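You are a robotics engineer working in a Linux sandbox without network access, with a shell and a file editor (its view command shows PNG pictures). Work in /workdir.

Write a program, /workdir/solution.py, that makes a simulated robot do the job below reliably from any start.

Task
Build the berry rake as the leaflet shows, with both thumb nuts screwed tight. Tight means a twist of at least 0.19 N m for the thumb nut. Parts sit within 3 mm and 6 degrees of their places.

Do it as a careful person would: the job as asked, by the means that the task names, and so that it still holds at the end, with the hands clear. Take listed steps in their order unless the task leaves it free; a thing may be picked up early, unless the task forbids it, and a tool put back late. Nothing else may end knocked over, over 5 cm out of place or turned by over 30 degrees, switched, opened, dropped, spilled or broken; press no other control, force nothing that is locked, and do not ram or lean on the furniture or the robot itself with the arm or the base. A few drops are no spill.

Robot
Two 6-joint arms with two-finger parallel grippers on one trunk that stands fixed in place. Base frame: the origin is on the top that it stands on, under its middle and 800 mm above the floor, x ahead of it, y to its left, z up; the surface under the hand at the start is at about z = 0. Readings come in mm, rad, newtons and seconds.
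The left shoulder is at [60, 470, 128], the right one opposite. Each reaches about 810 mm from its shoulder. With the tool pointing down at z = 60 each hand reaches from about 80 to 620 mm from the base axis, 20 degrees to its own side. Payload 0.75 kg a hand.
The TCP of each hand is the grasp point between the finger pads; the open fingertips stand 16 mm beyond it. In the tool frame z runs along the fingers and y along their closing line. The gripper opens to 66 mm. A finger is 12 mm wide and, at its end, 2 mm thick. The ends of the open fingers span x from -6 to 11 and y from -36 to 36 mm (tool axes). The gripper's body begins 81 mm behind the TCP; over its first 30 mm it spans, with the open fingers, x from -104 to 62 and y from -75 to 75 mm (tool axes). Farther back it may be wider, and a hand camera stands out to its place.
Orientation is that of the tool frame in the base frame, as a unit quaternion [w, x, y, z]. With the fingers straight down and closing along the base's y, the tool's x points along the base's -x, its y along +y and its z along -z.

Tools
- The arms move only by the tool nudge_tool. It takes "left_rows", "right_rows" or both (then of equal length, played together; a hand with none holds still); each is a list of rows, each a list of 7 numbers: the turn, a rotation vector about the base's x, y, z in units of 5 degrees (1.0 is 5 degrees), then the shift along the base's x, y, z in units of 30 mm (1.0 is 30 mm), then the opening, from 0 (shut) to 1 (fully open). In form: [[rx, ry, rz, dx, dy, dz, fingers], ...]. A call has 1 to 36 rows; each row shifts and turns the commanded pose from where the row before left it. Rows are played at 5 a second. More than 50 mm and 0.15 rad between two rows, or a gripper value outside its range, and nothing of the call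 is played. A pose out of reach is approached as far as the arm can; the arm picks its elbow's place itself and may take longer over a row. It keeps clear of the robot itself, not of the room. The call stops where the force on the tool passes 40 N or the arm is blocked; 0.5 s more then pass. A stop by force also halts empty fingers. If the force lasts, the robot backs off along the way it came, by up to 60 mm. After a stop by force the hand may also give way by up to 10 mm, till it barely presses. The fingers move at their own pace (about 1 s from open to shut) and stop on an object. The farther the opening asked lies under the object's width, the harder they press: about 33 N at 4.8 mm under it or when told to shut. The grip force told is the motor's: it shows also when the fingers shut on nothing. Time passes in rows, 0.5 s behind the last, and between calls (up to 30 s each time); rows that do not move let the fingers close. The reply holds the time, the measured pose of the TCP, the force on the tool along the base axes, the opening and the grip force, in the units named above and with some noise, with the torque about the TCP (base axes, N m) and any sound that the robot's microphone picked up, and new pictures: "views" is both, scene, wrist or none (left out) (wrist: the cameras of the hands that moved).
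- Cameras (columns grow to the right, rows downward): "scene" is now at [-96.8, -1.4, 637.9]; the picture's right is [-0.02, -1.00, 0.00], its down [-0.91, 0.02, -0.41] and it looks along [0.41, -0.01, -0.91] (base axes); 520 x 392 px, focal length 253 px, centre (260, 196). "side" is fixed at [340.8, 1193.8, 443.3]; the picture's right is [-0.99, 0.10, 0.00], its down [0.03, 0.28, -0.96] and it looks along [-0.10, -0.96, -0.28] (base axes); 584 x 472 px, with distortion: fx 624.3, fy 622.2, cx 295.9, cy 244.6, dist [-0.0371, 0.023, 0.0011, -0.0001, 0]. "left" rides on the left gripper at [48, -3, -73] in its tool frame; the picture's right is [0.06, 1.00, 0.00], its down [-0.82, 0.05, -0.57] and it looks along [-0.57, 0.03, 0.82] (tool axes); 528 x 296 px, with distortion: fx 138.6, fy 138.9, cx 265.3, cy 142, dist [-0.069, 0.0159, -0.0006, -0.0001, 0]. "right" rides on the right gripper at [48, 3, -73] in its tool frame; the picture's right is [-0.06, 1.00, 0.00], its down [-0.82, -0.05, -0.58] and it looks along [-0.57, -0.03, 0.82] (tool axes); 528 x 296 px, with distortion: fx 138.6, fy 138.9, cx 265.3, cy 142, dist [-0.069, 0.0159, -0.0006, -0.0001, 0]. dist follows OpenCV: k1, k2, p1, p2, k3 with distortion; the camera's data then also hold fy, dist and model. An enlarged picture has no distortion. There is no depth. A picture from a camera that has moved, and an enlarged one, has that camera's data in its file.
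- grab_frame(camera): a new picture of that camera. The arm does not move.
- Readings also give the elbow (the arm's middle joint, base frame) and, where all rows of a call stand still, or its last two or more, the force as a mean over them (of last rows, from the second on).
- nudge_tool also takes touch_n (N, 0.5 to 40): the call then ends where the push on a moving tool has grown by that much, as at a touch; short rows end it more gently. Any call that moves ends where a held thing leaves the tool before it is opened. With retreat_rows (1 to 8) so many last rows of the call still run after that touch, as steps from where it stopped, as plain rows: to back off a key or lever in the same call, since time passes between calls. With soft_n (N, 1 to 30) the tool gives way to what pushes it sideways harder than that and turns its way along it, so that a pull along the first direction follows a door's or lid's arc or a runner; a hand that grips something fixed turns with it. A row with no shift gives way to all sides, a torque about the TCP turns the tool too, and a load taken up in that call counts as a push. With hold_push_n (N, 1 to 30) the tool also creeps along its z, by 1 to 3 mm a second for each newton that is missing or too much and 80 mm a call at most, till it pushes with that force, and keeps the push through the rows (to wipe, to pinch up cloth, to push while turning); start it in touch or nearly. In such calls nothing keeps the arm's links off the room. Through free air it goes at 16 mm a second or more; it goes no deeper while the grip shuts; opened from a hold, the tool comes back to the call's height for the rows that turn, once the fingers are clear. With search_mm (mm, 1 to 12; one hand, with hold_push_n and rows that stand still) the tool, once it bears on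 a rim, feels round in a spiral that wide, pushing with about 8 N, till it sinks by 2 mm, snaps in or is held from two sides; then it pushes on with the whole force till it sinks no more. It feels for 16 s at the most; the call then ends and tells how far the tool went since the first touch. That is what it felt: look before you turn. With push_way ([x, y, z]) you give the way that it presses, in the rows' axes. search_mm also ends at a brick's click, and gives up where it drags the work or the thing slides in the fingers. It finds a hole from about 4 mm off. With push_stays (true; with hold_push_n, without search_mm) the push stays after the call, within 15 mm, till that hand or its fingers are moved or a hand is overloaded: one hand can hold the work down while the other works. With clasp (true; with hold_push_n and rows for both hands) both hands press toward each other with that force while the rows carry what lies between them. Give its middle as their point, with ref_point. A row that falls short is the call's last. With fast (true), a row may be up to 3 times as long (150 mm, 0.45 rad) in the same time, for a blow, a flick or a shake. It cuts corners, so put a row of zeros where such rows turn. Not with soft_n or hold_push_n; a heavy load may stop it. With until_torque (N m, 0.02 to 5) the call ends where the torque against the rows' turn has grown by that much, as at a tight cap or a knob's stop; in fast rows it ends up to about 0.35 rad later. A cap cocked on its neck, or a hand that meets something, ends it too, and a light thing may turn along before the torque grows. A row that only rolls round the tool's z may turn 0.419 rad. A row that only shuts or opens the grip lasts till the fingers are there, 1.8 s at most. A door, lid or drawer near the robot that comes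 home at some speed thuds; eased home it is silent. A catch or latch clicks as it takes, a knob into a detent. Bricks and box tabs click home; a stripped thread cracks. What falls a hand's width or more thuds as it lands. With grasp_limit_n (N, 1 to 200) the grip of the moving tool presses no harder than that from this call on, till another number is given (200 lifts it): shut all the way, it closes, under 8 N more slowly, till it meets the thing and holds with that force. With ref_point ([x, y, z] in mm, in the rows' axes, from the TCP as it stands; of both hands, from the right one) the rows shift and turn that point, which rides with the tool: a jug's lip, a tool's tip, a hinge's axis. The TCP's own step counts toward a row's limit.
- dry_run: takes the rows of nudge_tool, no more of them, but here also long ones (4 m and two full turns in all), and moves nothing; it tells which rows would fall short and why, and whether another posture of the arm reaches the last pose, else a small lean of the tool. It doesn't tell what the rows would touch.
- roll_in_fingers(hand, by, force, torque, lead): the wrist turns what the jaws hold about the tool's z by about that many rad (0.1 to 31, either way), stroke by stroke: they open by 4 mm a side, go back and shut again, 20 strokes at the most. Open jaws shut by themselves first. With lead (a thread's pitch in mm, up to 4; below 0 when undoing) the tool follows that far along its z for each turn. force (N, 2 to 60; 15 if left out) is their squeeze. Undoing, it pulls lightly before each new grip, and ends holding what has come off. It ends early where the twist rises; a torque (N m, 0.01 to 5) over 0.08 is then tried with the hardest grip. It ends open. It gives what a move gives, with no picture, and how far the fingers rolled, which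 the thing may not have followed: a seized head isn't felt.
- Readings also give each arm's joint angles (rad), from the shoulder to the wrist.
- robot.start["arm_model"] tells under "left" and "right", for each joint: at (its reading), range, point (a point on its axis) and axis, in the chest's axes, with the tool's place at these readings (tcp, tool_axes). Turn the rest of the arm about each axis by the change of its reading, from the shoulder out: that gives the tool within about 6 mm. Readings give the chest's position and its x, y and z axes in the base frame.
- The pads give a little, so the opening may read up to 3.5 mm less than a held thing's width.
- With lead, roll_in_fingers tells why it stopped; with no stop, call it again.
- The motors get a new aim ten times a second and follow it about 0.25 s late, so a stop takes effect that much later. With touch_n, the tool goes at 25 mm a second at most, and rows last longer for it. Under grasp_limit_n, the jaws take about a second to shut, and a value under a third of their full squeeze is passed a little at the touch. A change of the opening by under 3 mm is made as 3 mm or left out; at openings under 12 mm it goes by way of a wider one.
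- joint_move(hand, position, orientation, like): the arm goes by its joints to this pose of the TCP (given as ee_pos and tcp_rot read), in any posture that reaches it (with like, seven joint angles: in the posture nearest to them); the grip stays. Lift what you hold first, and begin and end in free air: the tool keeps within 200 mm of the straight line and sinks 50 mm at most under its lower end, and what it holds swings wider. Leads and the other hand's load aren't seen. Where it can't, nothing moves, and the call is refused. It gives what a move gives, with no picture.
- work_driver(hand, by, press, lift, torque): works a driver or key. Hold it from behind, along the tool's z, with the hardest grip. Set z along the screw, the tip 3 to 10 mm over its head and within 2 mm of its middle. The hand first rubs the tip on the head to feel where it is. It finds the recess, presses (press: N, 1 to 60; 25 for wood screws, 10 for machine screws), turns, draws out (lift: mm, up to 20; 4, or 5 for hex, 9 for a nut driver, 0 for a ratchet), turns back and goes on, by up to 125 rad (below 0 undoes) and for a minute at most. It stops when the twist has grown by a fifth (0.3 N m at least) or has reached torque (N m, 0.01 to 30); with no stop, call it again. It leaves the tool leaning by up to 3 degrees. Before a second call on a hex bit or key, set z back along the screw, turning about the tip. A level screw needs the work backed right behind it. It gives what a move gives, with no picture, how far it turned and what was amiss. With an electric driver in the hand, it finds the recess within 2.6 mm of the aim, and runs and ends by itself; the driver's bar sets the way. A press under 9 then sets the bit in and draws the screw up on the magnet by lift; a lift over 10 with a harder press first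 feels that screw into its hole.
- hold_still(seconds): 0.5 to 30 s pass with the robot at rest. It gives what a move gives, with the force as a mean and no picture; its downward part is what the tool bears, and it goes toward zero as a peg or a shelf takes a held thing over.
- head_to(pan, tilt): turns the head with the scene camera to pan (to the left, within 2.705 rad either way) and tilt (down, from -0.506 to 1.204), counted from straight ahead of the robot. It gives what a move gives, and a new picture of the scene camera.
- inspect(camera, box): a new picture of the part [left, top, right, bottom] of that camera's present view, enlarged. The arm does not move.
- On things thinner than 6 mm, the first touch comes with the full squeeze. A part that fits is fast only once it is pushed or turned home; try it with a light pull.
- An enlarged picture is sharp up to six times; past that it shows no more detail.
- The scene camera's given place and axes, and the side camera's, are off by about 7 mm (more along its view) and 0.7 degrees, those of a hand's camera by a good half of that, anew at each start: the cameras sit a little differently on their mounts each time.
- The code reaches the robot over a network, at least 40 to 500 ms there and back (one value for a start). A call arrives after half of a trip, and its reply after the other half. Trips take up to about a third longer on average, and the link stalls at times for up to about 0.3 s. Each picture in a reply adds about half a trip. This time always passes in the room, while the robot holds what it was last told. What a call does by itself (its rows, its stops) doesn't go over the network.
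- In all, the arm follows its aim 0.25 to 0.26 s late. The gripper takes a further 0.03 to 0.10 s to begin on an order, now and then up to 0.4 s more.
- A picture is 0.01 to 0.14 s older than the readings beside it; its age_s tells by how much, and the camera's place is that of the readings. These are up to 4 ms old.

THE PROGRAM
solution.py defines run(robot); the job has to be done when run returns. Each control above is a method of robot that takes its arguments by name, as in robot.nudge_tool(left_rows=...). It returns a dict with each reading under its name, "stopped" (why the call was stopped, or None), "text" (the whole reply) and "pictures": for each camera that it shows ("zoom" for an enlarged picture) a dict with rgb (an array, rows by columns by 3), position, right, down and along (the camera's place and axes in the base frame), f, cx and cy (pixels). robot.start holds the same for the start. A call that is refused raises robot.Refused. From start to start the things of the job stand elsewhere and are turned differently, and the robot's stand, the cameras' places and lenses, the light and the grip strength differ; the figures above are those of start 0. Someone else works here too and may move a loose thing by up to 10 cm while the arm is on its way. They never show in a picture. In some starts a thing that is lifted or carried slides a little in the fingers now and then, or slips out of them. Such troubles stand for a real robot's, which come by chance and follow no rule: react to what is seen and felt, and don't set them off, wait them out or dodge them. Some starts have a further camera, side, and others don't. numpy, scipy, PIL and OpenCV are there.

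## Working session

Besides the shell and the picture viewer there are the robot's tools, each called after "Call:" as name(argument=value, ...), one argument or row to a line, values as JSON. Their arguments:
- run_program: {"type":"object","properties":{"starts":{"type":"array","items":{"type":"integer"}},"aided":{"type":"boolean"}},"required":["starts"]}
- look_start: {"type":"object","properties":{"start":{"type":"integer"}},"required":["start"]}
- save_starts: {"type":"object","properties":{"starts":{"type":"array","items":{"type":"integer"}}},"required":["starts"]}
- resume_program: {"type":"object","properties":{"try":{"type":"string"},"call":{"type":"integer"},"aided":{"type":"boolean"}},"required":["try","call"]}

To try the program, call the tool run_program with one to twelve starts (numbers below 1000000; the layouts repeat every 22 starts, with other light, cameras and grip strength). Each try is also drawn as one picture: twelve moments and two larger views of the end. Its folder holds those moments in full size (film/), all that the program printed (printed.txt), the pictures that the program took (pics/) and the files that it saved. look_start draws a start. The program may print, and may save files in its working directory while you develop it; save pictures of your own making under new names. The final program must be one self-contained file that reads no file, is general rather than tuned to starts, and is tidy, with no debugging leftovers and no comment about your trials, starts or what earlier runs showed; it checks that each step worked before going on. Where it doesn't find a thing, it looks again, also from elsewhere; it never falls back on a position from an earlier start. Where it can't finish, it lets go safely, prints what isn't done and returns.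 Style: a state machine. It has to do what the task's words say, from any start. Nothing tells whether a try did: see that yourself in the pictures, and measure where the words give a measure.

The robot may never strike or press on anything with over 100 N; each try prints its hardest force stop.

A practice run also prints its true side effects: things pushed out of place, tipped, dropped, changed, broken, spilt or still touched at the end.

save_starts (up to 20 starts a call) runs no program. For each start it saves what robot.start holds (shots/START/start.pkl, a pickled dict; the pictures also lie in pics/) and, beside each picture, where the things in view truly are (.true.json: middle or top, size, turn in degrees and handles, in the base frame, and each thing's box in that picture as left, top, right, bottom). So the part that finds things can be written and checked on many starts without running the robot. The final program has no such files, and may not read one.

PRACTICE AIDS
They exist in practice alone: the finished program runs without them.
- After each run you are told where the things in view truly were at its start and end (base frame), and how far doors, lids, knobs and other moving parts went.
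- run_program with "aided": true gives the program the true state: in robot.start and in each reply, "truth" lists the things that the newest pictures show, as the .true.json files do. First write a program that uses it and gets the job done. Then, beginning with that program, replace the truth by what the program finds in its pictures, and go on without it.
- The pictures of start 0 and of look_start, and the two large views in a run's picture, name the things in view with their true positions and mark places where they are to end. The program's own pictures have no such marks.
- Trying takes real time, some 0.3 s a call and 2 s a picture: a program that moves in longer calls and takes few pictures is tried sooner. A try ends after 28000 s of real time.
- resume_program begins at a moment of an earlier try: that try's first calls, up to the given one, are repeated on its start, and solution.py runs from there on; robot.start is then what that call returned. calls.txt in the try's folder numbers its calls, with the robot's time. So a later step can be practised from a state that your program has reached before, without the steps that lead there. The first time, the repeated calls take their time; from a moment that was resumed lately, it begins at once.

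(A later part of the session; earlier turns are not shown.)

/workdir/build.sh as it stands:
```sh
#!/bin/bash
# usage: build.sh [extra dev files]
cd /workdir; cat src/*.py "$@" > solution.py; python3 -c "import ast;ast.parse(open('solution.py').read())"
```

```bash
cd /workdir && cat src/80_job.py
```

```text
# ---------------------------------------------------------------- the job

Step = namedtuple('Step', 'name parts seat')
SIDES, NUTS = ('near side', 'far side'), ('first nut', 'second nut')
STEPS = (Step('comb', ('comb',), COMB_SEAT),
         Step('right side', SIDES, SIDE_SEATS['right']), Step('left side', SIDES, SIDE_SEATS['left']),
         Step('gate', ('gate',), GATE_SEAT), Step('top board', ('top',), TOP_SEAT), Step('handle', ('handle',), HANDLE_SEAT),
         Step('right nut', NUTS, NUT_SEATS['right']), Step('left nut', NUTS, NUT_SEATS['left']))


class State(Enum):
    SURVEY = auto()
    CALIBRATE = auto()
    CHOOSE = auto()
    LOCATE = auto()
    SCOUT = auto()
    PLAN = auto()
    PICK = auto()
    SET_DOWN = auto()
    FIT = auto()
    VERIFY = auto()
    SCREW = auto()
    RETIGHTEN = auto()
    RECOVER = auto()
    REGRIP = auto()
    GIVE_UP = auto()
    FINISH = auto()
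    END = auto()


class Job:
    """The state machine; each state is the method of its name and returns the next state."""
    PATIENCE = 8
    # Places to look down from, in the board's frame: x, y and the tool's yaw.
    LOOKOUTS = {'right': ((-110, -20, 0), (30, -130, 90), (30, 130, -90), (-110, -260, 0), (40, -260, 0), (110, 0, 180)),
                'left': ((-110, 180, 0), (40, 200, 0), (-110, 400, 0), (40, 400, 0))}

    def __init__(self, robot):
        self.link, self.world = Link(robot), World()
        self.head = Head(self.link, self.world)
        self.hands = {name: Hand(Arm(self.link, name), self.world) for name in ('right', 'left')}
        self.number = self.transfer = None
        self.setbacks, self.failed, self.scouted = 0, [], False

    def run(self, state=State.SURVEY):
        while state is not State.END:
            try:
                state = getattr(self, state.name.lower())()
            except (Setback, self.link.robot.Refused) as trouble:
                print('%s: %s' % (state.name.lower(), trouble))
                self.setbacks += 1
                if state in (State.PICK, State.SET_DOWN, State.FIT, State.VERIFY):
                    self.failed.append(self.transfer)
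                state = State.RECOVER if self.setbacks <= self.PATIENCE else State.GIVE_UP

    # ---- what is known

    @property
    def step(self):
        return STEPS[self.number]

    @property
    def hand(self):
        return self.hands[self.transfer.arm.name]

    def planner(self):
        return Planner(self.world, [hand.arm for hand in self.hands.values()], self.failed)

    def fitted(self, step):
        """The part that sits at this step's seat, if any."""
        for name in step.parts:
            part = self.world.parts[name]
            if part.seat is not None and np.allclose(part.seat[:3, 3], step.seat[:3, 3], atol=1):
                return part
        return None

    def done(self, step):
        part = self.fitted(step)
        return part is not None and (part.screwed or part.shape is not NUT)

    def candidates(self):
        """The parts that may serve for the present step."""
        taken = [self.fitted(step) for step in STEPS[:self.number]]
        return [self.world.parts[name] for name in self.step.parts if self.world.parts[name] not in taken]

    def park(self, but=None):
        for hand in self.hands.values():
            if hand is not but:
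                hand.park()

    def hand_at(self, nut):
        """Brings the nearest hand that reaches a nut on its stud over it."""
        able = [hand for hand in self.hands.values() if hand.nut_grip(nut.seat, THREAD_LENGTH) is not None]
        if not able:
            raise Setback('no hand reaches the %s' % nut.name)
        hand = min(able, key=lambda hand: np.linalg.norm(hand.arm.tool[:3, 3] - nut.middle()))
        self.park(but=hand)
        hand.go_over_nut(nut)
        return hand

    def add_leads(self, plan):
        """A part that fell right over the place that it came from or was going to may be lying there."""
        part = plan.part
        if len(part.leads) == 1:
            places = [plan.start] + ([] if plan.seat is None else [self.world.body @ shifted(plan.seat, z=part.kind.proud)])
            part.leads[:0] = [T for T in places if np.linalg.norm(T[:2, 3] - part.leads[0][:2, 3]) < 15]

    def is_home(self, part, seat):
        """Looks whether the part sits at this seat, and notes it if it does."""
        off = self.hand.check_seated(part, shifted(seat, z=part.kind.proud))
        distance = np.linalg.norm(off[3:])
        turn, most = (tilt_of(part.T), 8) if part.shape is NUT else (np.degrees(np.linalg.norm(off[:3])), 4)
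        print('the %s sits %.1f mm and %.1f degrees off its place' % (part.name, distance, turn))
        if distance < 2.5 and turn < most:
            part.seat = seat
        return part.seat is not None

    def fell_into_seat(self):
        """Whether the part that is about to be picked up already sits where it is to go."""
        part, seat = self.transfer.part, self.transfer.seat
        if seat is None or part.seat is not None:
            return False
        lying = inv(self.world.body) @ part.T
        seat = min(alike(part, seat), key=lambda like: np.linalg.norm(turn_vector(lying @ inv(like))))
        off = twist_between(shifted(seat, z=part.kind.proud), lying, apply(seat, part.shape.middle))
        return np.linalg.norm(off[3:]) < 5 and np.linalg.norm(off[:3]) < 0.3 and self.is_home(part, seat)

    # ---- the states

    def survey(self):
        self.park()
        self.head.find_board()
        for name in ('comb',) + NUTS:
            self.world.parts[name].T = self.head.search(self.world.parts[name])
        return State.CALIBRATE

    def calibrate(self):
        for hand in reversed(self.hands.values()):
            if not hand.calibrated:
                hand.calibrate()
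                hand.park()
        return State.CHOOSE

    def choose(self):
        number = next((n for n, step in enumerate(STEPS) if not self.done(step)), len(STEPS))
        if number != self.number:
            self.number, self.setbacks, self.failed = number, 0, []
        if number == len(STEPS):
            return State.RETIGHTEN
        return State.LOCATE if self.fitted(self.step) is None else State.SCREW

    def locate(self):
        """Makes sure of where the parts for this step lie, and of the loose ones that could be in their way."""
        self.park()
        self.scouted = False
        wanted = self.candidates()
        loose = [self.world.parts[name] for name in NUTS if self.number < 3]
        missing = []
        for part in wanted + loose:
            if part.seat is None and (part.T is None or self.head.confirm(part, part.T, spread(2, 2, 2, 2)) is None):
                part.T = None
                missing.append(part)
        for part in missing:
            part.T = self.head.search(part)
        return State.SCOUT if all(part.T is None for part in wanted) or self.setbacks in (3, 5, 7) else State.PLAN

    def scout(self):
        """Looks for the parts with a hand's camera: where the head saw them, and then all over the board."""
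        self.scouted = True
        for part in self.candidates():
            if part.seat is None:
                part.T = next((T for T in self.sightings(part) if T is not None), part.T)
        if all(part.T is None for part in self.candidates()):
            raise Setback('no %s is to be seen' % self.step.name)
        return State.PLAN

    def sightings(self, part):
        """What each hand in turn sees of the part."""
        rounds = [(self.hands[name], [(*apply(self.world.board, (x, y, 0))[:2], yaw) for x, y, yaw in places])
                  for name, places in self.LOOKOUTS.items()]
        if part.T is not None:
            x, y, _ = part.middle()
            hand = self.hands['left' if y > 0 else 'right']
            rounds.insert(0, (hand, [(x, y, yaw * -hand.arm.side) for yaw in (0, 90, -60)]))
        for hand, places in rounds:
            self.park(but=hand)
            yield hand.scout(part, places)

    def plan(self):
        world, planner = self.world, self.planner()
        wanted = [part for part in self.candidates() if part.T is not None]
        blocking = [part for part in world.parts.values() if self.number < 3
                    and part.loose() and part.shape is NUT and world.in_the_way(part, part.T)]
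        self.transfer = blocking and planner.aside(blocking[0]) or planner.step(wanted, self.step.seat)
        if self.transfer is not None:
            return State.PICK
        if self.scouted:
            raise Setback('no grip serves for the %s' % self.step.name)
        return State.SCOUT

    def pick(self):
        self.park(but=self.hand)
        if not self.hand.approach(self.transfer):
            return State.PLAN
        if self.fell_into_seat():
            return State.CHOOSE
        self.hand.pick(self.transfer)
        return State.SET_DOWN if self.transfer.seat is None else State.FIT

    def set_down(self):
        self.hand.set_down(self.transfer.goal)
        return State.CHOOSE

    def fit(self):
        (self.hand.slot_in if self.transfer.part.shape is SIDE else self.hand.fit_on)(self.transfer.seat)
        self.hand.let_go()
        return State.VERIFY

    def verify(self):
        if not self.is_home(self.transfer.part, self.transfer.seat):
            raise Setback('the %s is not home' % self.transfer.part.name)
        return State.CHOOSE

    def screw(self):
        nut = self.fitted(self.step)
        hand = self.hand_at(nut)
        hand.run_down(nut)
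        nut.tight = hand.tighten(nut, 2)
        hand.let_go()
        off = hand.check_seated(nut, nut.seat)
        print('the %s is %s, %.1f mm over its place' % (self.step.name, 'tight' if nut.tight else 'down', off[5]))
        if off[5] > 2.0:
            raise Setback('the %s has stuck short of the handle' % self.step.name)
        if not nut.tight and not self.setbacks:
            raise Setback('the fingers slip on the %s' % self.step.name)
        nut.screwed = True
        return State.CHOOSE

    def retighten(self):
        """Tries the first nut again, now that the second one presses on the handle too."""
        nut = self.fitted(STEPS[-2])
        hand = self.hand_at(nut)
        nut.tight = hand.tighten(nut, 1)
        hand.let_go()
        return State.FINISH

    def recover(self):
        """Gets the hands clear, finds the rake again and goes on with what is still held."""
        if self.number is None:
            return State.SURVEY
        for hand in self.hands.values():
            if not hand.parked():
                hand.draw_back()
        self.park()
        self.head.find_rake()
        if self.transfer is None:
            return State.CHOOSE
        if self.hand.arm.held is None:
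            self.add_leads(self.transfer)
            return State.CHOOSE
        hand, again = self.hand, sum(plan is self.transfer for plan in self.failed) % 2
        if not (hand.sight_held(needed=False) and again and not hand.askew() and hand.can_set(self.transfer.goal, 20)):
            return State.REGRIP
        return State.SET_DOWN if self.transfer.seat is None else State.FIT

    def regrip(self):
        """Puts down a part that lies badly in the fingers; one that can't stand by itself is set right on the board."""
        hand = self.hand
        stands = hand.arm.held.shape not in (SIDE, GATE)
        place = self.planner().way_down(hand.arm, hand.present_pinch() if stands else hand.pinch)
        if place is None:
            raise Setback('no place serves to put the %s down' % hand.arm.held.name)
        if stands:
            hand.set_down(place)
            return State.CHOOSE
        hand.square_up(place)
        return State.FIT

    def give_up(self):
        """Lays down what is held and gets the hands clear, as far as that can be done."""
        for hand in self.hands.values():
            for action in (hand.draw_back, lambda: self.lay_down(hand), hand.park):
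                try:
                    if hand.calibrated and (hand.arm.held is not None or not hand.parked()):
                        action()
                except (Setback, self.link.robot.Refused) as trouble:
                    print('give_up: %s' % trouble)
        print('not done: ' + (', '.join(step.name for step in STEPS if not self.done(step)) or 'the last check'))
        return State.END

    def lay_down(self, hand):
        if hand.arm.held is not None:
            place = self.planner().way_down(hand.arm, hand.present_pinch())
            if place is not None:
                hand.travel(hand.above(place @ inv(hand.arm.in_hand), 25, 12))
            hand.sink(hand.lowest(hand.arm.tool) + BOARD_TOP, 4.0)
            hand.ease()
            hand.let_go()

    def finish(self):
        self.park()
        unsure = [step.name for step in STEPS[-2:] if not self.fitted(step).tight]
        print('not done: the full torque on the ' + ' and the '.join(unsure) if unsure else 'the rake is built and both nuts are tight')
        return State.END


def run(robot):
    Job(robot).run()
```

```bash
cd /workdir && cat src/70_hand.py
```

```text
# ---------------------------------------------------------------- what a hand does

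class Hand:
    """The skills of one arm."""
    # Views of the board for calibration, in the board's frame: x, y, z, yaw, lean.
    LOOKS = {'right': ((0, -20, 150, 0, 0), (32, -40, 150, 90, 0), (40, -230, 130, 90, 0), (0, -130, 140, 180, 0),
                       (-50, -40, 140, 0, 25), (30, -30, 140, -70, 0), (-40, 150, 120, 40, 20)),
             'left': ((0, 240, 140, 0, 0), (40, 150, 140, -90, 0), (30, 330, 120, -90, 0), (-20, 60, 150, -50, 20),
                      (20, 220, 130, 70, 0), (0, 40, 150, 0, 0))}
    ON_NUT, ROUND_NUT = 24.7, 34.0

    def __init__(self, arm, world):
        self.arm, self.world, self.pinch = arm, world, None
        self.calibrated, self.drag = False, 3.0
        self.free = None            # the arm's bias before it began to press
        self.rest = grasp(200, 470 * arm.side, 290, 0)

    # ---- going about

    def travel(self, goal):
        for leg in route(self.world, self.arm, goal):
            if np.abs(leg[-1] - self.arm.q).max() > 0.012:
                self.arm.drive(leg)
                self.check_hold()

    def above(self, T, height, least=0.0):
        """T raised by that height, or as much of it as the arm reaches."""
        for up in np.linspace(height, least, 6):
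            if self.arm.solve(shifted(T, z=up)) is not None:
                return shifted(T, z=up)
        raise Setback('out of reach')

    def rise(self, height, pace):
        """Goes straight up by that height or most of it; at the end of its reach the arm draws in as it rises."""
        arm = self.arm
        goals = [shifted(arm.tool, z=up) for up in np.linspace(height, height / 2, 4)]
        goal = next((T for T in goals if arm.solve(T) is not None), None)
        goal = within_reach(arm, goals[0]) if goal is None else goal
        if goal is not None:
            arm.move(goal, pace)

    def parked(self):
        return np.linalg.norm(self.arm.tool[:3, 3] - self.rest[:3, 3]) < 40

    def park(self):
        arm = self.arm
        if self.parked():
            return
        if self.world.board is not None:
            return self.travel(self.rest)
        arm.move(within_reach(arm, shifted(arm.tool, z=self.rest[2, 3] - arm.tool[2, 3])), 30)
        arm.move(self.rest, 35)

    def go_and_look(self, tool):
        """Goes to about this pose, higher if something stands there, and takes a wide picture; None if it can't."""
        arm = self.arm
        for up in (0, 35, 70):
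            goal = within_reach(arm, shifted(tool, z=up))
            if goal is not None and self.world.clearance(arm.cloud(goal)) > 25:
                self.travel(goal)
                arm.send([], rest=1)
                return arm.view()
        return None

    def calibrate(self):
        """Learns the arm's and its camera's errors from several views of the board."""
        arm, world = self.arm, self.world
        group = [(shape, T) for shape, T in world.standing() if shape not in (COMB, NUT)]
        fingers_seen, good = arm.sight_fingers(), 0
        for look in self.LOOKS[arm.name]:
            view = self.go_and_look(world.board @ grasp(*look))
            if view is None:
                continue
            pivot = arm.tool[:3, 3]
            fit = Fitter([view], group, np.eye(4), arm.doubt(), arm.finger_masks(), pivot).search(100 if good < 2 else 20)
            if fit.good(0.42, 120):
                arm.learn(arm.q, inv(fit.T) @ view.place, pivot, fit.evidence)
                good += 1
            fingers_seen = fingers_seen or arm.sight_fingers()
        self.calibrated = good >= 3 and fingers_seen
        if not self.calibrated:
            raise Setback('the %s arm could not be calibrated' % arm.name)

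    # ---- looking

    def view_of(self, shape, T, margin=12.0):
        grown = shape.corners + margin * np.sign(shape.corners - shape.middle)
        return self.arm.view(self.ahead(apply(T, grown)))

    def ahead(self, points):
        """The points, those behind the camera drawn forward."""
        camera = self.arm.tool @ self.arm.mount()
        local = apply(inv(camera), points)
        local[:, 2] = np.maximum(local[:, 2], 30)
        return apply(camera, local)

    def scout(self, part, places):
        """Looks for a part from over these places in turn, given as x, y and the tool's yaw; returns its pose or None."""
        arm = self.arm
        for x, y, yaw in places:
            view = self.go_and_look(grasp(x, y, 120, yaw))
            T = view and search(self.world, part, [view], lambda points: arm.view(self.ahead(points)), arm.finger_masks())
            if T is not None:
                return T
        return None

    def sight_part(self, part, sigma, view=None):
        """Refits a part that should lie about where it was last seen; False if it doesn't show there."""
        view = view or self.view_of(part.shape, part.T, 10 + 1.5 * sigma[3])
        hiding = self.arm.finger_masks() + self.world.standing(part)
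        sigma = np.maximum(sigma, spread(0, part.kind.spin, 0, 0))
        fit = Fitter([view], part.shape, part.T, sigma, hiding, part.middle(), part.T).search()
        seen = borne_out(view, part, fit, self.arm.finger_masks(), 0.38)
        if seen:
            part.T = fit.T
        return seen

    def sight_held(self, more=(), needed=True):
        """Measures how the part lies in the fingers: about as it did, or else slid or turned between the pads."""
        arm, part = self.arm, self.arm.held
        views = [self.view_of(part.shape, arm.tool @ arm.in_hand, 9), *more]
        sway = 2.0 if part.shape in (GATE, HANDLE, NUT) else 0.5
        pivot = apply(arm.tool, (TIP_X, 0, TIP_Z - 4))
        hiding = arm.finger_masks() + [(shape, self.world.body @ seat) for shape, seat in self.world.rake(part)]

        def fitted(guess, turn, slide, tries, keep):
            sigma = np.r_[np.radians([sway, turn, 1.0]), slide, 0.5, slide]
            return Fitter(views, part.shape, guess, sigma, hiding, pivot, arm.tool).search(tries, keep)

        fit = fitted(arm.tool @ arm.in_hand, 3.0, 2.0, 40, 6)
        for _ in range(2):
            slid = fitted(fit.T, 13.0, 5.0, 200, 10)
            if slid.match < fit.match + 0.04:
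                break
            fit = fitted(slid.T, 3.0, 2.0, 20, 3)
        seen = borne_out(views[0], part, fit, arm.finger_masks(), 0.33)
        if seen:
            arm.in_hand = inv(arm.tool) @ fit.T
        elif needed:
            raise Setback('the %s does not show in the fingers' % part.name)
        return seen

    def sight_rake(self, more=(), without=None):
        """Measures where the rake stands: roughly by all of it, then finely by its body."""
        arm, world = self.arm, self.world
        views = [self.view_of(BODY, world.body, 5), *more]
        hiding = arm.finger_masks() + ([(arm.held.shape, arm.tool @ arm.in_hand)] if arm.held else [])
        if without is not None:
            hiding.append((without.shape, without.T))
        pivot, rake = apply(world.body, (0, 0, 40)), world.rake(without)

        def fitted(guess, yaw, lateral, tries):
            return Fitter(views, rake, levelled(guess, BOARD_TOP), spread(0.4, yaw, lateral, 0.7), hiding, pivot).search(tries)

        fit = fitted(world.body, 1.5, 3, 30)
        if not fit.good(0.5, 60):
            fit = max(fit, fitted(fitted(world.body, 5, 9, 150).T, 1.5, 3, 10), key=lambda f: f.match)
        if not fit.good(0.33, 60):
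            raise Setback('the rake does not show where it stood')
        hiding += [(shape, fit.T @ seat) for shape, seat in rake[1:]]
        world.move_body(Fitter(views, BODY, levelled(fit.T, BOARD_TOP), spread(0.15, 0.4, 0.6, 0.25), hiding, pivot).refine(fit.T).T)

    # ---- holding

    def holds(self):
        return self.arm.opening > self.pinch.width - 5

    def present_pinch(self):
        return self.pinch._replace(tool=inv(self.arm.in_hand))

    def askew(self):
        """Whether the held part has turned far between the pads."""
        return np.linalg.norm(turn_vector(self.arm.in_hand @ self.pinch.tool)) > np.radians(10)

    def can_set(self, T, lift):
        """Whether the held part, as it now lies in the fingers, can be lowered to T from that height."""
        return effort(self.world, self.arm, self.arm.held, T, self.present_pinch(), lift) is not None

    def check_hold(self):
        if self.arm.held is not None and not self.holds():
            raise Setback('the %s has left the fingers' % self.arm.held.name)

    def sink(self, depth, firmness=8.0, step=3.0, overrun=10.0):
        """Lowers the tool by that depth, or till it is borne with so many newtons beyond the joints' drag.

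        The aim goes no farther than the overrun beyond a tool that has stopped.
        """
        arm = self.arm
        start, short = arm.tool, 0.0
        self.free = arm.bias() if self.free is None else self.free
        while start[2, 3] - arm.tool[2, 3] < depth - 0.6:
            gone = start[2, 3] - arm.tool[2, 3]
            down = min(step, depth - gone + 0.3)
            arm.move(shifted(start, z=-gone - down))
            went = start[2, 3] - arm.tool[2, 3] - gone
            if went > 0.6 * down:
                short, self.free = 0.0, arm.bias() if arm.force[2] < self.drag + 2.5 else self.free
                self.drag += 0.25 * np.clip(arm.force[2] - self.drag, -2, 1)
            else:
                short += down - went
            if short > overrun or (short > 2.5 and arm.force[2] > self.drag + firmness):
                break

    def ease(self):
        """Stops pressing, without lifting."""
        free, self.free = self.free, None
        if free is not None:
            self.arm.relax(free)

    def approach(self, plan):
        """Goes over the part and looks; returns whether the planned pinch still serves."""
        arm, part, pinch = self.arm, plan.part, plan.pinch
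        part.T, arm.order = plan.start, min(pinch.width + 14, arm.FULL_OPENING)
        self.travel(self.above(part.T @ pinch.tool, 45, 25))
        if not self.sight_part(part, spread(4, 4, 6, 7)):
            raise Setback('the %s is not where it was' % part.name)
        if effort(self.world, arm, part, part.T, pinch, 22) is None:
            return False
        arm.settle(shifted(part.T @ pinch.tool, z=22), (2, 2, 3))
        self.sight_part(part, spread(1.5, 1.5, 1.5, 1.5))
        return True

    def pick(self, plan):
        arm, part, pinch = self.arm, plan.part, plan.pinch
        tool = part.T @ pinch.tool
        wide, narrow = (self.world.clearance(arm.cloud(tool, opening), part) for opening in (arm.order, pinch.width + 8))
        if wide < min(5, narrow - 1):
            arm.grip(pinch.width + 8)
        arm.settle(shifted(tool, z=13), (1, 1, 2))
        arm.settle(tool, (1, 1, 0.8), tries=8)
        if arm.tool[2, 3] > tool[2, 3] + 1.5:
            self.sink(arm.tool[2, 3] - tool[2, 3], 4.0)
            self.ease()
        if np.abs(twist_between(arm.tool, tool, apply(tool, (TIP_X, 0, TIP_Z)))[3:]).max() > 3.0:
            raise Setback('the fingers did not get round the %s' % part.name)
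        arm.grip(0)
        if abs(arm.opening - pinch.width + 1.5) > 3.5:
            raise Setback('the fingers shut to %.1f mm on the %s' % (arm.opening, part.name))
        in_hand = inv(arm.tool) @ part.T
        in_hand[1, 3] -= apply(in_hand, apply(pinch.tool, (TIP_X, 0, TIP_Z - 4)))[1]
        arm.held, arm.in_hand, self.pinch = part, in_hand, pinch
        part.T, part.seat, part.leads = None, None, []
        self.rise(max(28, part.kind.entry + 4), 5.0)
        self.check_hold()
        self.sight_held()

    def let_go(self):
        """Opens the fingers a little and draws them up and away."""
        arm = self.arm
        if arm.held is not None:
            arm.held.T, arm.held = arm.tool @ arm.in_hand, None
        if arm.order < arm.opening - 3:
            arm.grip(max(arm.opening + 9, 20))
        self.rise(30, 6.0)

    def draw_back(self):
        """After a setback: goes up with what it still holds, or else with open fingers."""
        arm = self.arm
        self.ease()
        if arm.held is not None and not self.holds():
            arm.held.leads, arm.held = [self.world.landing(arm.held, arm.tool @ arm.in_hand)], None
        if arm.held is None:
            return self.let_go()
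        self.rise(30, 5.0)

    def lowest(self, tool):
        """How far the held part's lowest corner is over the board with the tool at this pose."""
        return apply(tool @ self.arm.in_hand, self.arm.held.shape.cloud)[:, 2].min() - BOARD_TOP

    def set_down(self, place):
        """Sets the held part down at a free place on the board."""
        arm = self.arm
        self.travel(self.above(place @ inv(arm.in_hand), 25, 12))
        self.sight_held(needed=False)
        arm.settle(shifted(place, z=6) @ inv(arm.in_hand), (3, 3, 1.5), tries=4)
        self.sink(self.lowest(arm.tool) - self.pinch.gap + 1.5, 4.0)
        self.ease()
        self.let_go()

    def square_up(self, place):
        """Presses the held part's lower edge on the board, so that it turns back between the pads."""
        tool = place @ self.pinch.tool
        self.travel(self.above(tool, 12 - self.lowest(tool), 5 - self.lowest(tool)))
        self.sink(self.arm.tool[2, 3] - tool[2, 3] + 3, 14.0)
        self.ease()
        self.rise(25, 5.0)
        self.sight_held()

    # ---- fitting

    def holding_at(self, place):
        """The tool's pose that has the held part at this pose in the body's frame."""
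        return self.world.body @ place @ inv(self.arm.in_hand)

    def held_points(self, points):
        """Where points of the held part are, in the body's frame."""
        return apply(inv(self.world.body) @ self.arm.tool @ self.arm.in_hand, points)

    def heights_over(self, seat):
        return self.held_points(self.arm.held.kind.marks)[:, 2] - seat[2, 3]

    def sight_both(self):
        close = [self.arm.view()]
        self.sight_held(more=close)
        self.sight_rake(close)

    def line_up(self, place, within, marks=None):
        marks = self.arm.held.kind.marks if marks is None else marks
        return self.arm.settle(self.holding_at(place), within, apply(self.arm.in_hand, marks), 16)

    def hover(self, place):
        """Brings the held part just over a place in the rake and measures both anew."""
        part = self.arm.held
        peek = part.kind.peek
        self.travel(self.above(self.holding_at(shifted(place, x=-peek)), 14 if peek else 26, 6))
        self.sight_both()
        if not self.can_set(self.world.body @ place, 6):
            raise Setback('the %s cannot be put in as it lies in the fingers' % part.name)
        self.arm.move(self.above(self.holding_at(place), 14, 6), 10.0)
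        self.line_up(shifted(place, z=4), (1.5, 1.5, 1.5))
        (self.sight_held if peek else self.sight_both)()

    def fit_on(self, seat):
        """Lowers the held part over its pegs or studs, or into its notches; where it catches part way, it is eased past."""
        arm, kind = self.arm, self.arm.held.kind
        low, leeway = self.pinch.gap or kind.proud - 1.5, 3.2
        for dx, dy in ((0, 0), (0, 0), (-0.8, 0), (0.8, 0), (0, 0.8), (0, -0.8)):
            self.hover(shifted(seat, z=kind.entry))
            start = kind.entry + 2
            for firmness in (7.0, 12.0, 12.0):
                self.line_up(shifted(seat, dx, dy, start), (kind.play, kind.play, 1.0))
                self.sink(self.heights_over(seat).mean() - low, firmness)
                self.ease()
                self.check_hold()
                self.sight_held()
                height = self.heights_over(seat).mean()
                if height < low + leeway:
                    return
                if height >= kind.entry - 4:
                    break
                start, leeway = height + 4, min(leeway + 0.6, 5.0)
            self.lift_out(seat)
        raise Setback('the %s does not go on' % arm.held.name)

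    def lift_out(self, seat):
        """Draws the held part straight up, clear of what it was to go on."""
        self.rise(max(self.arm.held.kind.entry + 6 - self.heights_over(seat).min(), 6), 4.0)
        self.check_hold()

    def slot_in(self, seat):
        """Dips the tongue's front corner into the slot, slides it to the slot's end and lets the rest down."""
        arm, front = self.arm, SIDE_TONGUE[0]

        def dipped(pitch, back, depth, aside=0.0):
            return seat @ pose(front[0] + back, aside, SLOT_DEPTH - depth) @ pose(ry=-pitch) @ pose(-front[0])

        def behind():
            return apply(inv(seat), self.held_points(front))[0] - front[0]

        def let_down(aside):
            self.free = arm.bias()
            for pitch, back in ((5, 1.5), (5, -1), (3.5, -1.5), (2, -2), (0, -2)):
                arm.move(self.holding_at(dipped(pitch, min(back, behind() - 0.6), 4.5, aside)))
            for _ in range(3):
                self.sink(self.heights_over(seat).mean() + 0.3)
                self.ease()
                if self.heights_over(seat).mean() < 2.5:
                    break
                arm.move(self.holding_at(dipped(0, behind() - 1.5, SLOT_DEPTH - 1 - self.heights_over(seat)[0], aside)))

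        self.hover(dipped(5, 4, 0))
        for aside in (0, 0, 0.6, -0.6, 0, 1.1, -1.1, 0, 0.6, -0.6):
            self.line_up(dipped(5, 4, -1.5, aside), (1.5, 0.35, 0.9), [front, (15, 0, 0)])
            self.sink(self.heights_over(seat)[0] - SLOT_DEPTH + 4.5)
            self.ease()
            self.check_hold()
            if self.heights_over(seat)[0] < SLOT_DEPTH - 2.5:
                let_down(aside)
                self.sight_held()
                if self.heights_over(seat).max() < 3.5:
                    return
            self.lift_out(seat)
            self.sight_both()
            if self.askew():
                break
        raise Setback('the %s does not go in' % arm.held.name)

    def check_seated(self, part, seat):
        """Looks at a part just fitted; returns the twist by which it is off its seat."""
        part.T = self.world.body @ seat
        view = self.view_of(part.shape, part.T)
        self.sight_rake([view], part)
        part.T = self.world.body @ seat
        if not self.sight_part(part, spread(2, 1.5, 1.5, 3), view):
            raise Setback('the %s does not show in its seat' % part.name)
        return twist_between(self.world.body @ seat, part.T, part.middle())

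    # ---- screwing

    def nut_grip(self, seat, height):
        """The tool's pose in the middle of a stroke, round a nut that far over its seat; None if out of reach."""
        for yaw in (-90 * self.arm.side, 90 * self.arm.side):
            middle = self.world.body @ pose(*seat[:3, 3], rz=yaw) @ pose(z=6.5 + 0.8 * height + TIP_Z, ry=180)
            if all(self.arm.solve(shifted(middle, z=up) @ pose(rz=end)) is not None for up, end in ((0, 32), (22, -32))):
                return middle
        return None

    def go_over_nut(self, nut):
        self.arm.order = self.ROUND_NUT
        self.travel(self.above(self.nut_grip(nut.seat, THREAD_LENGTH), 30, 18))

    def sight_nut(self, nut):
        """Looks at a nut on its stud; returns its height over the seat and the tool's pose for turning it."""
        off = self.check_seated(nut, nut.seat)
        if np.hypot(*off[3:5]) > 2.5 or not -2 < off[5] < THREAD_LENGTH + 2.5:
            raise Setback('the %s is not on its stud' % nut.name)
        height = float(np.clip(off[5], 0, THREAD_LENGTH))
        tool = self.nut_grip(nut.seat, height)
        if tool is None:
            raise Setback('the %s has gone out of reach' % nut.name)
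        return height, shifted(tool, *off[3:5])

    def surround(self, tool):
        """Brings the open fingers round the nut; with its joints left slack, the hand doesn't creep during the strokes."""
        arm, tip = self.arm, [(0, 0, TIP_Z)]

        def miss():
            return np.abs(apply(arm.tool, tip) - apply(tool, tip)).max()

        arm.roll_freely(np.degrees(turn_vector(inv(arm.tool) @ tool)[2]))
        if arm.tool[2, 3] > tool[2, 3] + 8:
            arm.settle(shifted(tool, z=14), (1, 1, 2), tip)
            self.sink(arm.tool[2, 3] - tool[2, 3] - 1, 5.0)
            self.ease()
        if miss() > 1.8:
            arm.settle(tool, (1.2, 1.2, 1.2), tip, 6)
            arm.relax(arm.bias())
        if miss() > 6.5:
            raise Setback('the fingers did not get round the nut')

    def stroke(self, tool, sweep, pace, torque, press=0.0):
        """Turns the nut clockwise once, from this pose of the tool on; True where the torque ends it."""
        arm = self.arm
        self.surround(tool)
        free = arm.bias()
        if abs(arm.grip(0) - self.ON_NUT) > 1.6:
            raise Setback('the fingers shut to %.1f mm on the nut' % arm.opening)
        if press:
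            self.sink(4, press, 2.0, 2.5 * press)
        stopped = arm.roll(sweep, pace, until_torque=torque)
        if press or stopped:
            self.free = free
            self.ease()
        arm.grip(self.ROUND_NUT)
        if stopped and 'torque' not in stopped:
            raise Setback('the wrist was stopped: %s' % stopped)
        return bool(stopped)

    def run_down(self, nut):
        """Screws the nut down till it bears, looking after each turn; the loose rake doesn't yet turn with it."""
        for _ in range(int(THREAD_LENGTH / THREAD_PITCH) + 5):
            height, tool = self.sight_nut(nut)
            low = height < 1.5 * THREAD_PITCH
            pace, torque = (6.1, 0.08) if low else (15.1, 0.12)
            if any(self.stroke(tool @ pose(rz=-30), 60, pace, torque) for _ in range(6)) and low:
                return
        raise Setback('the %s does not come to bear' % nut.name)

    def tighten(self, nut, stops):
        """Presses the rake down and turns the nut by two flats; True once the full torque has ended so many strokes.

        It presses harder where the rake turns along; fingers that keep slipping press less and are asked for less of a margin.
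        """
        press = 6.0
        for attempt in range(20):
            before = self.world.body
            _, tool = self.sight_nut(nut)
            if yaw_of(inv(before) @ self.world.body) < -2.5 and attempt:
                press = min(press + 2, 10)
            elif attempt > 3:
                press = max(press - 0.7, 3)
            start = yaw_of(inv(tool) @ nut.T) % NUT_FACET - 30
            stops -= self.stroke(tool @ pose(rz=start), 16, 1.0, TIGHT + float(np.interp(attempt, (4, 9), (0.03, 0.004))), press)
            if not stops:
                return True
        return False
```

```bash
cd /workdir && cat dev/hooks.py; cat tools/sm.sh tools/lg.sh; ./build.sh dev/hooks.py; ls runs | tail -5
```

```text
# ======== DEV HOOKS
import pickle, sys, time, os
from PIL import Image
_LAST = [0]; _LOG = open('log.txt', 'w'); _N = [0, 0]; _JOB = [None]; _TRUTH = {}
def log(*a):
    j = _JOB[0]
    print('[%d %.0f]' % (_N[0], j.link.readings['clock'] if j else 0), *a, file=_LOG, flush=True)
np.set_printoptions(suppress=True, linewidth=200, precision=2)
def tw(t): return np.r_[np.degrees(t[:3]), t[3:]].round(2)
_print = print
def print(*a, **k):
    if 'file' in k: return _print(*a, **k)
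    log('PRINT', *a)
    if not str(a[0]).startswith('the ') or LOUD: _print('[%d]' % _N[0], *a)
LOUD = False
_call = Link.call
def call(self, tool, **k):
    _N[0] += 1
    r = _call(self, tool, **k)
    t = r.get('truth')
    if t:
        _TRUTH['now'] = t if isinstance(t, list) else t['things']
    if r.get('stopped'): log('STOPPED', tool, r['stopped'])
    if tool not in ('nudge_tool', 'inspect', 'head_to', 'grab_frame') or 'ound' in r['text']: log('TEXT', tool, {a: b for a, b in k.items() if 'rows' not in a}, ' / '.join(l for l in r['text'].split('\n') if not l.startswith(('left_', 'right_', 'chest', 'head', 'clock')))[:400])
    return r
Link.call = call
def _overlay(view, group, T, occ, name):
    im = (255 * (view.rgb / 255) ** 0.7).astype(np.uint8); s = 1.5
    im = cv2.resize(im, None, fx=s, fy=s, interpolation=cv2.INTER_CUBIC)
    o = Outline(view, group, T, occ, 900)
    for u, v in o.at(T)[1] if len(o.P) else ():
        cv2.circle(im, (int(((u + .5) * s - .5) * 16), int(((v + .5) * s - .5) * 16)), 12, (0, 255, 0), -1, cv2.LINE_AA, 4)
    Image.fromarray(im).save(name, quality=88)
_search = Fitter.search
def _fsearch(self, *a, **k):
    f = _search(self, *a, **k); who = sys._getframe(1).f_code.co_name
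    if who == 'fitted':
        who = sys._getframe(2).f_code.co_name
        if a[0] in (200, 150, 400):
            if f.match > _LAST[0] + 0.02: log('  wide', who, '%.2f' % f.match, tw(twist_between(self.guess, f.T, self.pivot)))
            return f
    _LAST[0] = f.match; _N[1] += 1
    name = 'f%03d_%s.jpg' % (_N[1], who)
    log('  fit', name, 'match %.2f n %d' % (f.match, f.count), tw(twist_between(self.guess, f.T, self.pivot)))
    _overlay(self.views[0], self.group, f.T, self.occluders, name)
    return f
Fitter.search = _fsearch
_identify = identify
def identify(view, part, point, world, fingers=()):
    f = _identify(view, part, point, world, fingers); _N[1] += 1; name = 'f%03d_identify.jpg' % _N[1]
    if f.T is not None:
        log('  identify', name, part.name, 'match %.2f n %d' % (f.match, f.count), apply(f.T, part.shape.middle), 'yaw %.0f tilt %.0f' % (yaw_of(f.T), tilt_of(f.T)))
        _overlay(view, [(part.shape, np.eye(4))], f.T, [], name)
    return f
_settle = Arm.settle
def settle(self, goal, within, points=((TIP_X, 0, TIP_Z),), *a, **k):
    n = _N[0]; r = _settle(self, goal, within, points, *a, **k)
    if not r or _N[0] - n > 3 or min(within) < 0.8: log('  settle', r, _N[0] - n, (apply(self.tool, points) - apply(goal, points)).round(1).tolist())
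    return r
_drive = Arm.drive; _DR = open('drives.pkl', 'wb')
def drive(self, path, chosen=None, *a, **k):
    q0, aim0, s0 = self.q, self.aim, self.slack; r = _drive(self, path, chosen, *a, **k)
    pickle.dump(dict(arm=self.name, n=_N[0], who=sys._getframe(2).f_code.co_name, q0=q0, q1=self.q, want=path[-1], rows=len(path), chosen=chosen, s0=s0, aim0=aim0, aim1=self.aim, play=self._play(), F=self.force), _DR); _DR.flush()
    return r
Arm.drive = drive
Arm.settle = settle
_move = Arm.move
def move(self, goal, *a, **k):
    before = self.tool; r = _move(self, goal, *a, **k)
    if sys._getframe(1).f_code.co_name in ('sink', 'slot_in', 'let_down'):
        log('    ', sys._getframe(1).f_code.co_name, '%.1f>%.1f' % (before[2, 3] - goal[2, 3], before[2, 3] - self.tool[2, 3]), tw(twist_between(goal, self.tool))[3:5].round(1), 'F', self.force.round(0))
    return r
Arm.move = move
_grip = Arm.grip
def grip(self, o, **k):
    r = _grip(self, o, **k)
    if sys._getframe(1).f_code.co_name == 'stroke': return r
    log('  grip %.1f -> %.1f force %.0f' % (o, r, self.link.readings[self.name + '_gripper_force'])); return r
Arm.grip = grip
_roll = Arm.roll
def roll(self, angle, *a, **k):
    q = self.q[5]; r = _roll(self, angle, *a, **k)
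    if k.get('until_torque', 0) > 0.15 or r: log('  roll %.0f went %.0f' % (angle, np.degrees(self.q[5] - q)), k, 'M', self.link.readings[self.name + '_moment'][2], 'F', self.force, 'open', self.opening, 'z %.1f' % self.tool[2, 3], bool(r))
    return r
Arm.roll = roll
def _nuts():
    t = _TRUTH.get('now', []); b = [x for x in t if x['name'] == 'rake body']
    return b and [int(wrap(x['yaw'] - b[0]['yaw'])) for x in sorted(t, key=lambda x: x['centre'][1]) if x['name'] == 'thumb nut' and x['centre'][2] > 90]
_cs = Hand.check_seated
def check_seated(self, part, seat):
    r = _cs(self, part, seat)
    if sys._getframe(1).f_code.co_name != 'sight_nut': log('  off', part.name, tw(np.kron(np.eye(2), self.world.body[:3, :3].T) @ r), _nuts())
    return r
Hand.check_seated = check_seated
_sh = Hand.sight_held
def sight_held(self, *a, **k):
    before = self.arm.in_hand; r = _sh(self, *a, **k); t = tw(twist_between(before, self.arm.in_hand, np.array([TIP_X, 0, TIP_Z - 4])))
    if sys._getframe(1).f_code.co_name in ('fit_on', 'slot_in'): log('  heights', self.heights_over(sys._getframe(1).f_locals['seat']).round(1))
    if np.abs(t[:3]).max() > 4 or np.abs(t[3:]).max() > 2.5: log('PRINT slid', self.arm.held.name, t.round(0))
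    return r
Hand.sight_held = sight_held
_ci = Hand.sight_nut
def sight_nut(self, nut):
    T = self.arm.tool; h = _ci(self, nut); log('  nut in tool', apply(inv(T), nut.middle()).round(1), 'h %.1f' % h[0], 'yaw %.0f' % (yaw_of(inv(self.world.body) @ nut.T) % 30), _nuts(), [a % 30 for a in _nuts() or []]); return h
Hand.sight_nut = sight_nut
_rl = Arm.relax
def relax(self, bias):
    T = self.tool; b = self.bias(); _rl(self, bias); who = sys._getframe(1).f_code.co_name
    log('  relax', who, 'push', (self.chain(self.q)[1][3:] @ (b - bias)).round(1), 'moved', (self.tool - T)[:3, 3].round(1), 'F', self.force.round(0))
Arm.relax = relax
_mb = World.move_body
def move_body(self, T):
    _mb(self, T); log('  body', T[:3, 3].round(1), 'yaw %.1f tilt %.1f' % (yaw_of(T), tilt_of(T)))
World.move_body = move_body
def _dump(job, name):
    w = job.world
    d = dict(n=_N[0], state=name, number=job.number, board=w.board, body=w.body, corr=job.head.correction, whole=job.head.whole,
             parts={k: (p.T, p.seat, p.screwed) for k, p in w.parts.items()}, start={k: v for k, v in job.link.robot.start.items() if k != 'truth'}, hands={})
    d['whole'] = None if d['whole'] is None else dict(vars(d['whole']))
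    d['start']['pictures'] = {k: v for k, v in d['start']['pictures'].items() if k in ('left', 'right')}
    for k, h in job.hands.items():
        a = h.arm
        d['hands'][k] = dict(error=a.error, covariance=a.covariance, slack=a.slack, order=a.order, aim=a.aim, in_hand=a.in_hand, held=a.held and a.held.name, pinch=h.pinch and tuple(h.pinch), q=a.q)
    t = job.transfer
    d['transfer'] = t and (t.cost, t.part.name, t.arm.name, tuple(t.pinch), t.start, t.goal, t.seat)
    pickle.dump(d, open('state_%d.pkl' % _N[0], 'wb'))
def restore(robot, path):
    d = pickle.load(open(path, 'rb')); now = robot.start
    class R:
        start = d['start']; Refused = robot.Refused
        def __getattr__(s, n): return getattr(robot, n)
    job = Job(R()); _JOB[0] = job; w = job.world; _N[0] = d['n']
    job.link.readings = now if 'left_ee_pos' in now else job.link.call('hold_still', seconds=0.5)
    job.number, w.board, w.body, job.head.correction = d['number'], d['board'], d['body'], d['corr']
    job.head.whole = View.__new__(View); vars(job.head.whole).update(d['whole'])
    for k, v in d['parts'].items(): w.parts[k].T, w.parts[k].seat, w.parts[k].screwed = v; w.parts[k].tight = v[2]
    for k, v in d['hands'].items():
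        h = job.hands[k]; a = h.arm
        a.error, a.covariance, a.slack, a.order, a.aim, a.in_hand = (v[x] for x in ('error', 'covariance', 'slack', 'order', 'aim', 'in_hand'))
        h.calibrated = True; a.held = v['held'] and w.parts[v['held']]; h.pinch = v['pinch'] and Pinch(*v['pinch']); a.read()
    t = d['transfer']
    job.transfer = t and Transfer(t[0], w.parts[t[1]], job.hands[t[2]].arm, Pinch(*t[3]), *t[4:])
    return job, State[d['state'].upper()]
for _s in State:
    if _s is not State.END:
        def _wrap(name, f):
            def g(self):
                _JOB[0] = self
                t = self.transfer
                log('==', name.upper(), '' if name not in ('pick',) else '%s %s cost %.1f lean %.0f yaw %.0f ->' % (t.part.name, t.arm.name, t.cost, np.degrees(np.arccos(-t.pinch.tool[2, 2])), yaw_of(t.start @ t.pinch.tool @ pose(ry=180))) + str(t.goal[:3, 3]))
                if name in ('locate', 'pick', 'fit', 'screw', 'recover', 'set_down', 'verify', 'finish', 'retighten', 'regrip'): _dump(self, name)
                return f(self)
            return g
        setattr(Job, _s.name.lower(), _wrap(_s.name.lower(), getattr(Job, _s.name.lower())))
#!/bin/bash
# sm.sh run : one summary per start
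for d in /workdir/runs/$1*; do echo "## $(basename $d) $(tail -1 $d/calls.txt | cut -d' ' -f1-3) $(grep -o 'force [1-9][0-9]' $d/log.txt | head -1)"
grep "== PICK\|PRINT\|== FINISH" $d/log.txt | sed 's/^\[\([0-9]*\) [0-9]*\] /\1 /; s/== PICK \(.*\) \(right\|left\) cost \([0-9.]*\) lean \([0-9]*\).*/\1:\2\/\3\/\4/; s/^[0-9]* PRINT the .* sits \(.*\) mm and \(.*\) degrees.*/(\1,\2)/; s/PRINT the \(.*\) nut is \(tight\|down\), \(.*\) mm.*/\2\3/; s/PRINT /!!/; s/:right/:R/; s/:left/:L/; s/\/0.0\/0$//; s/first //; s/second //' | tr '\n' ' '; echo; done
#!/bin/bash
# lg.sh run [from-pattern] : compact log
sed -n "/${2:-.}/,\$p" /workdir/runs/$1*/log.txt | grep -v "confirm\|CHOOSE\|LOCATE\|== PLAN" | sed 's/match /m/; s/\.jpg//; s/  */ /g; s/\[ /[/g; s/^\[\([0-9]*\) [0-9]*\]/\1/; s/ fit f/ f/; s/sight_//' | cut -c1-${W:-130}
027_start71
027_start72
028_start65
029_start65
030_start65
```

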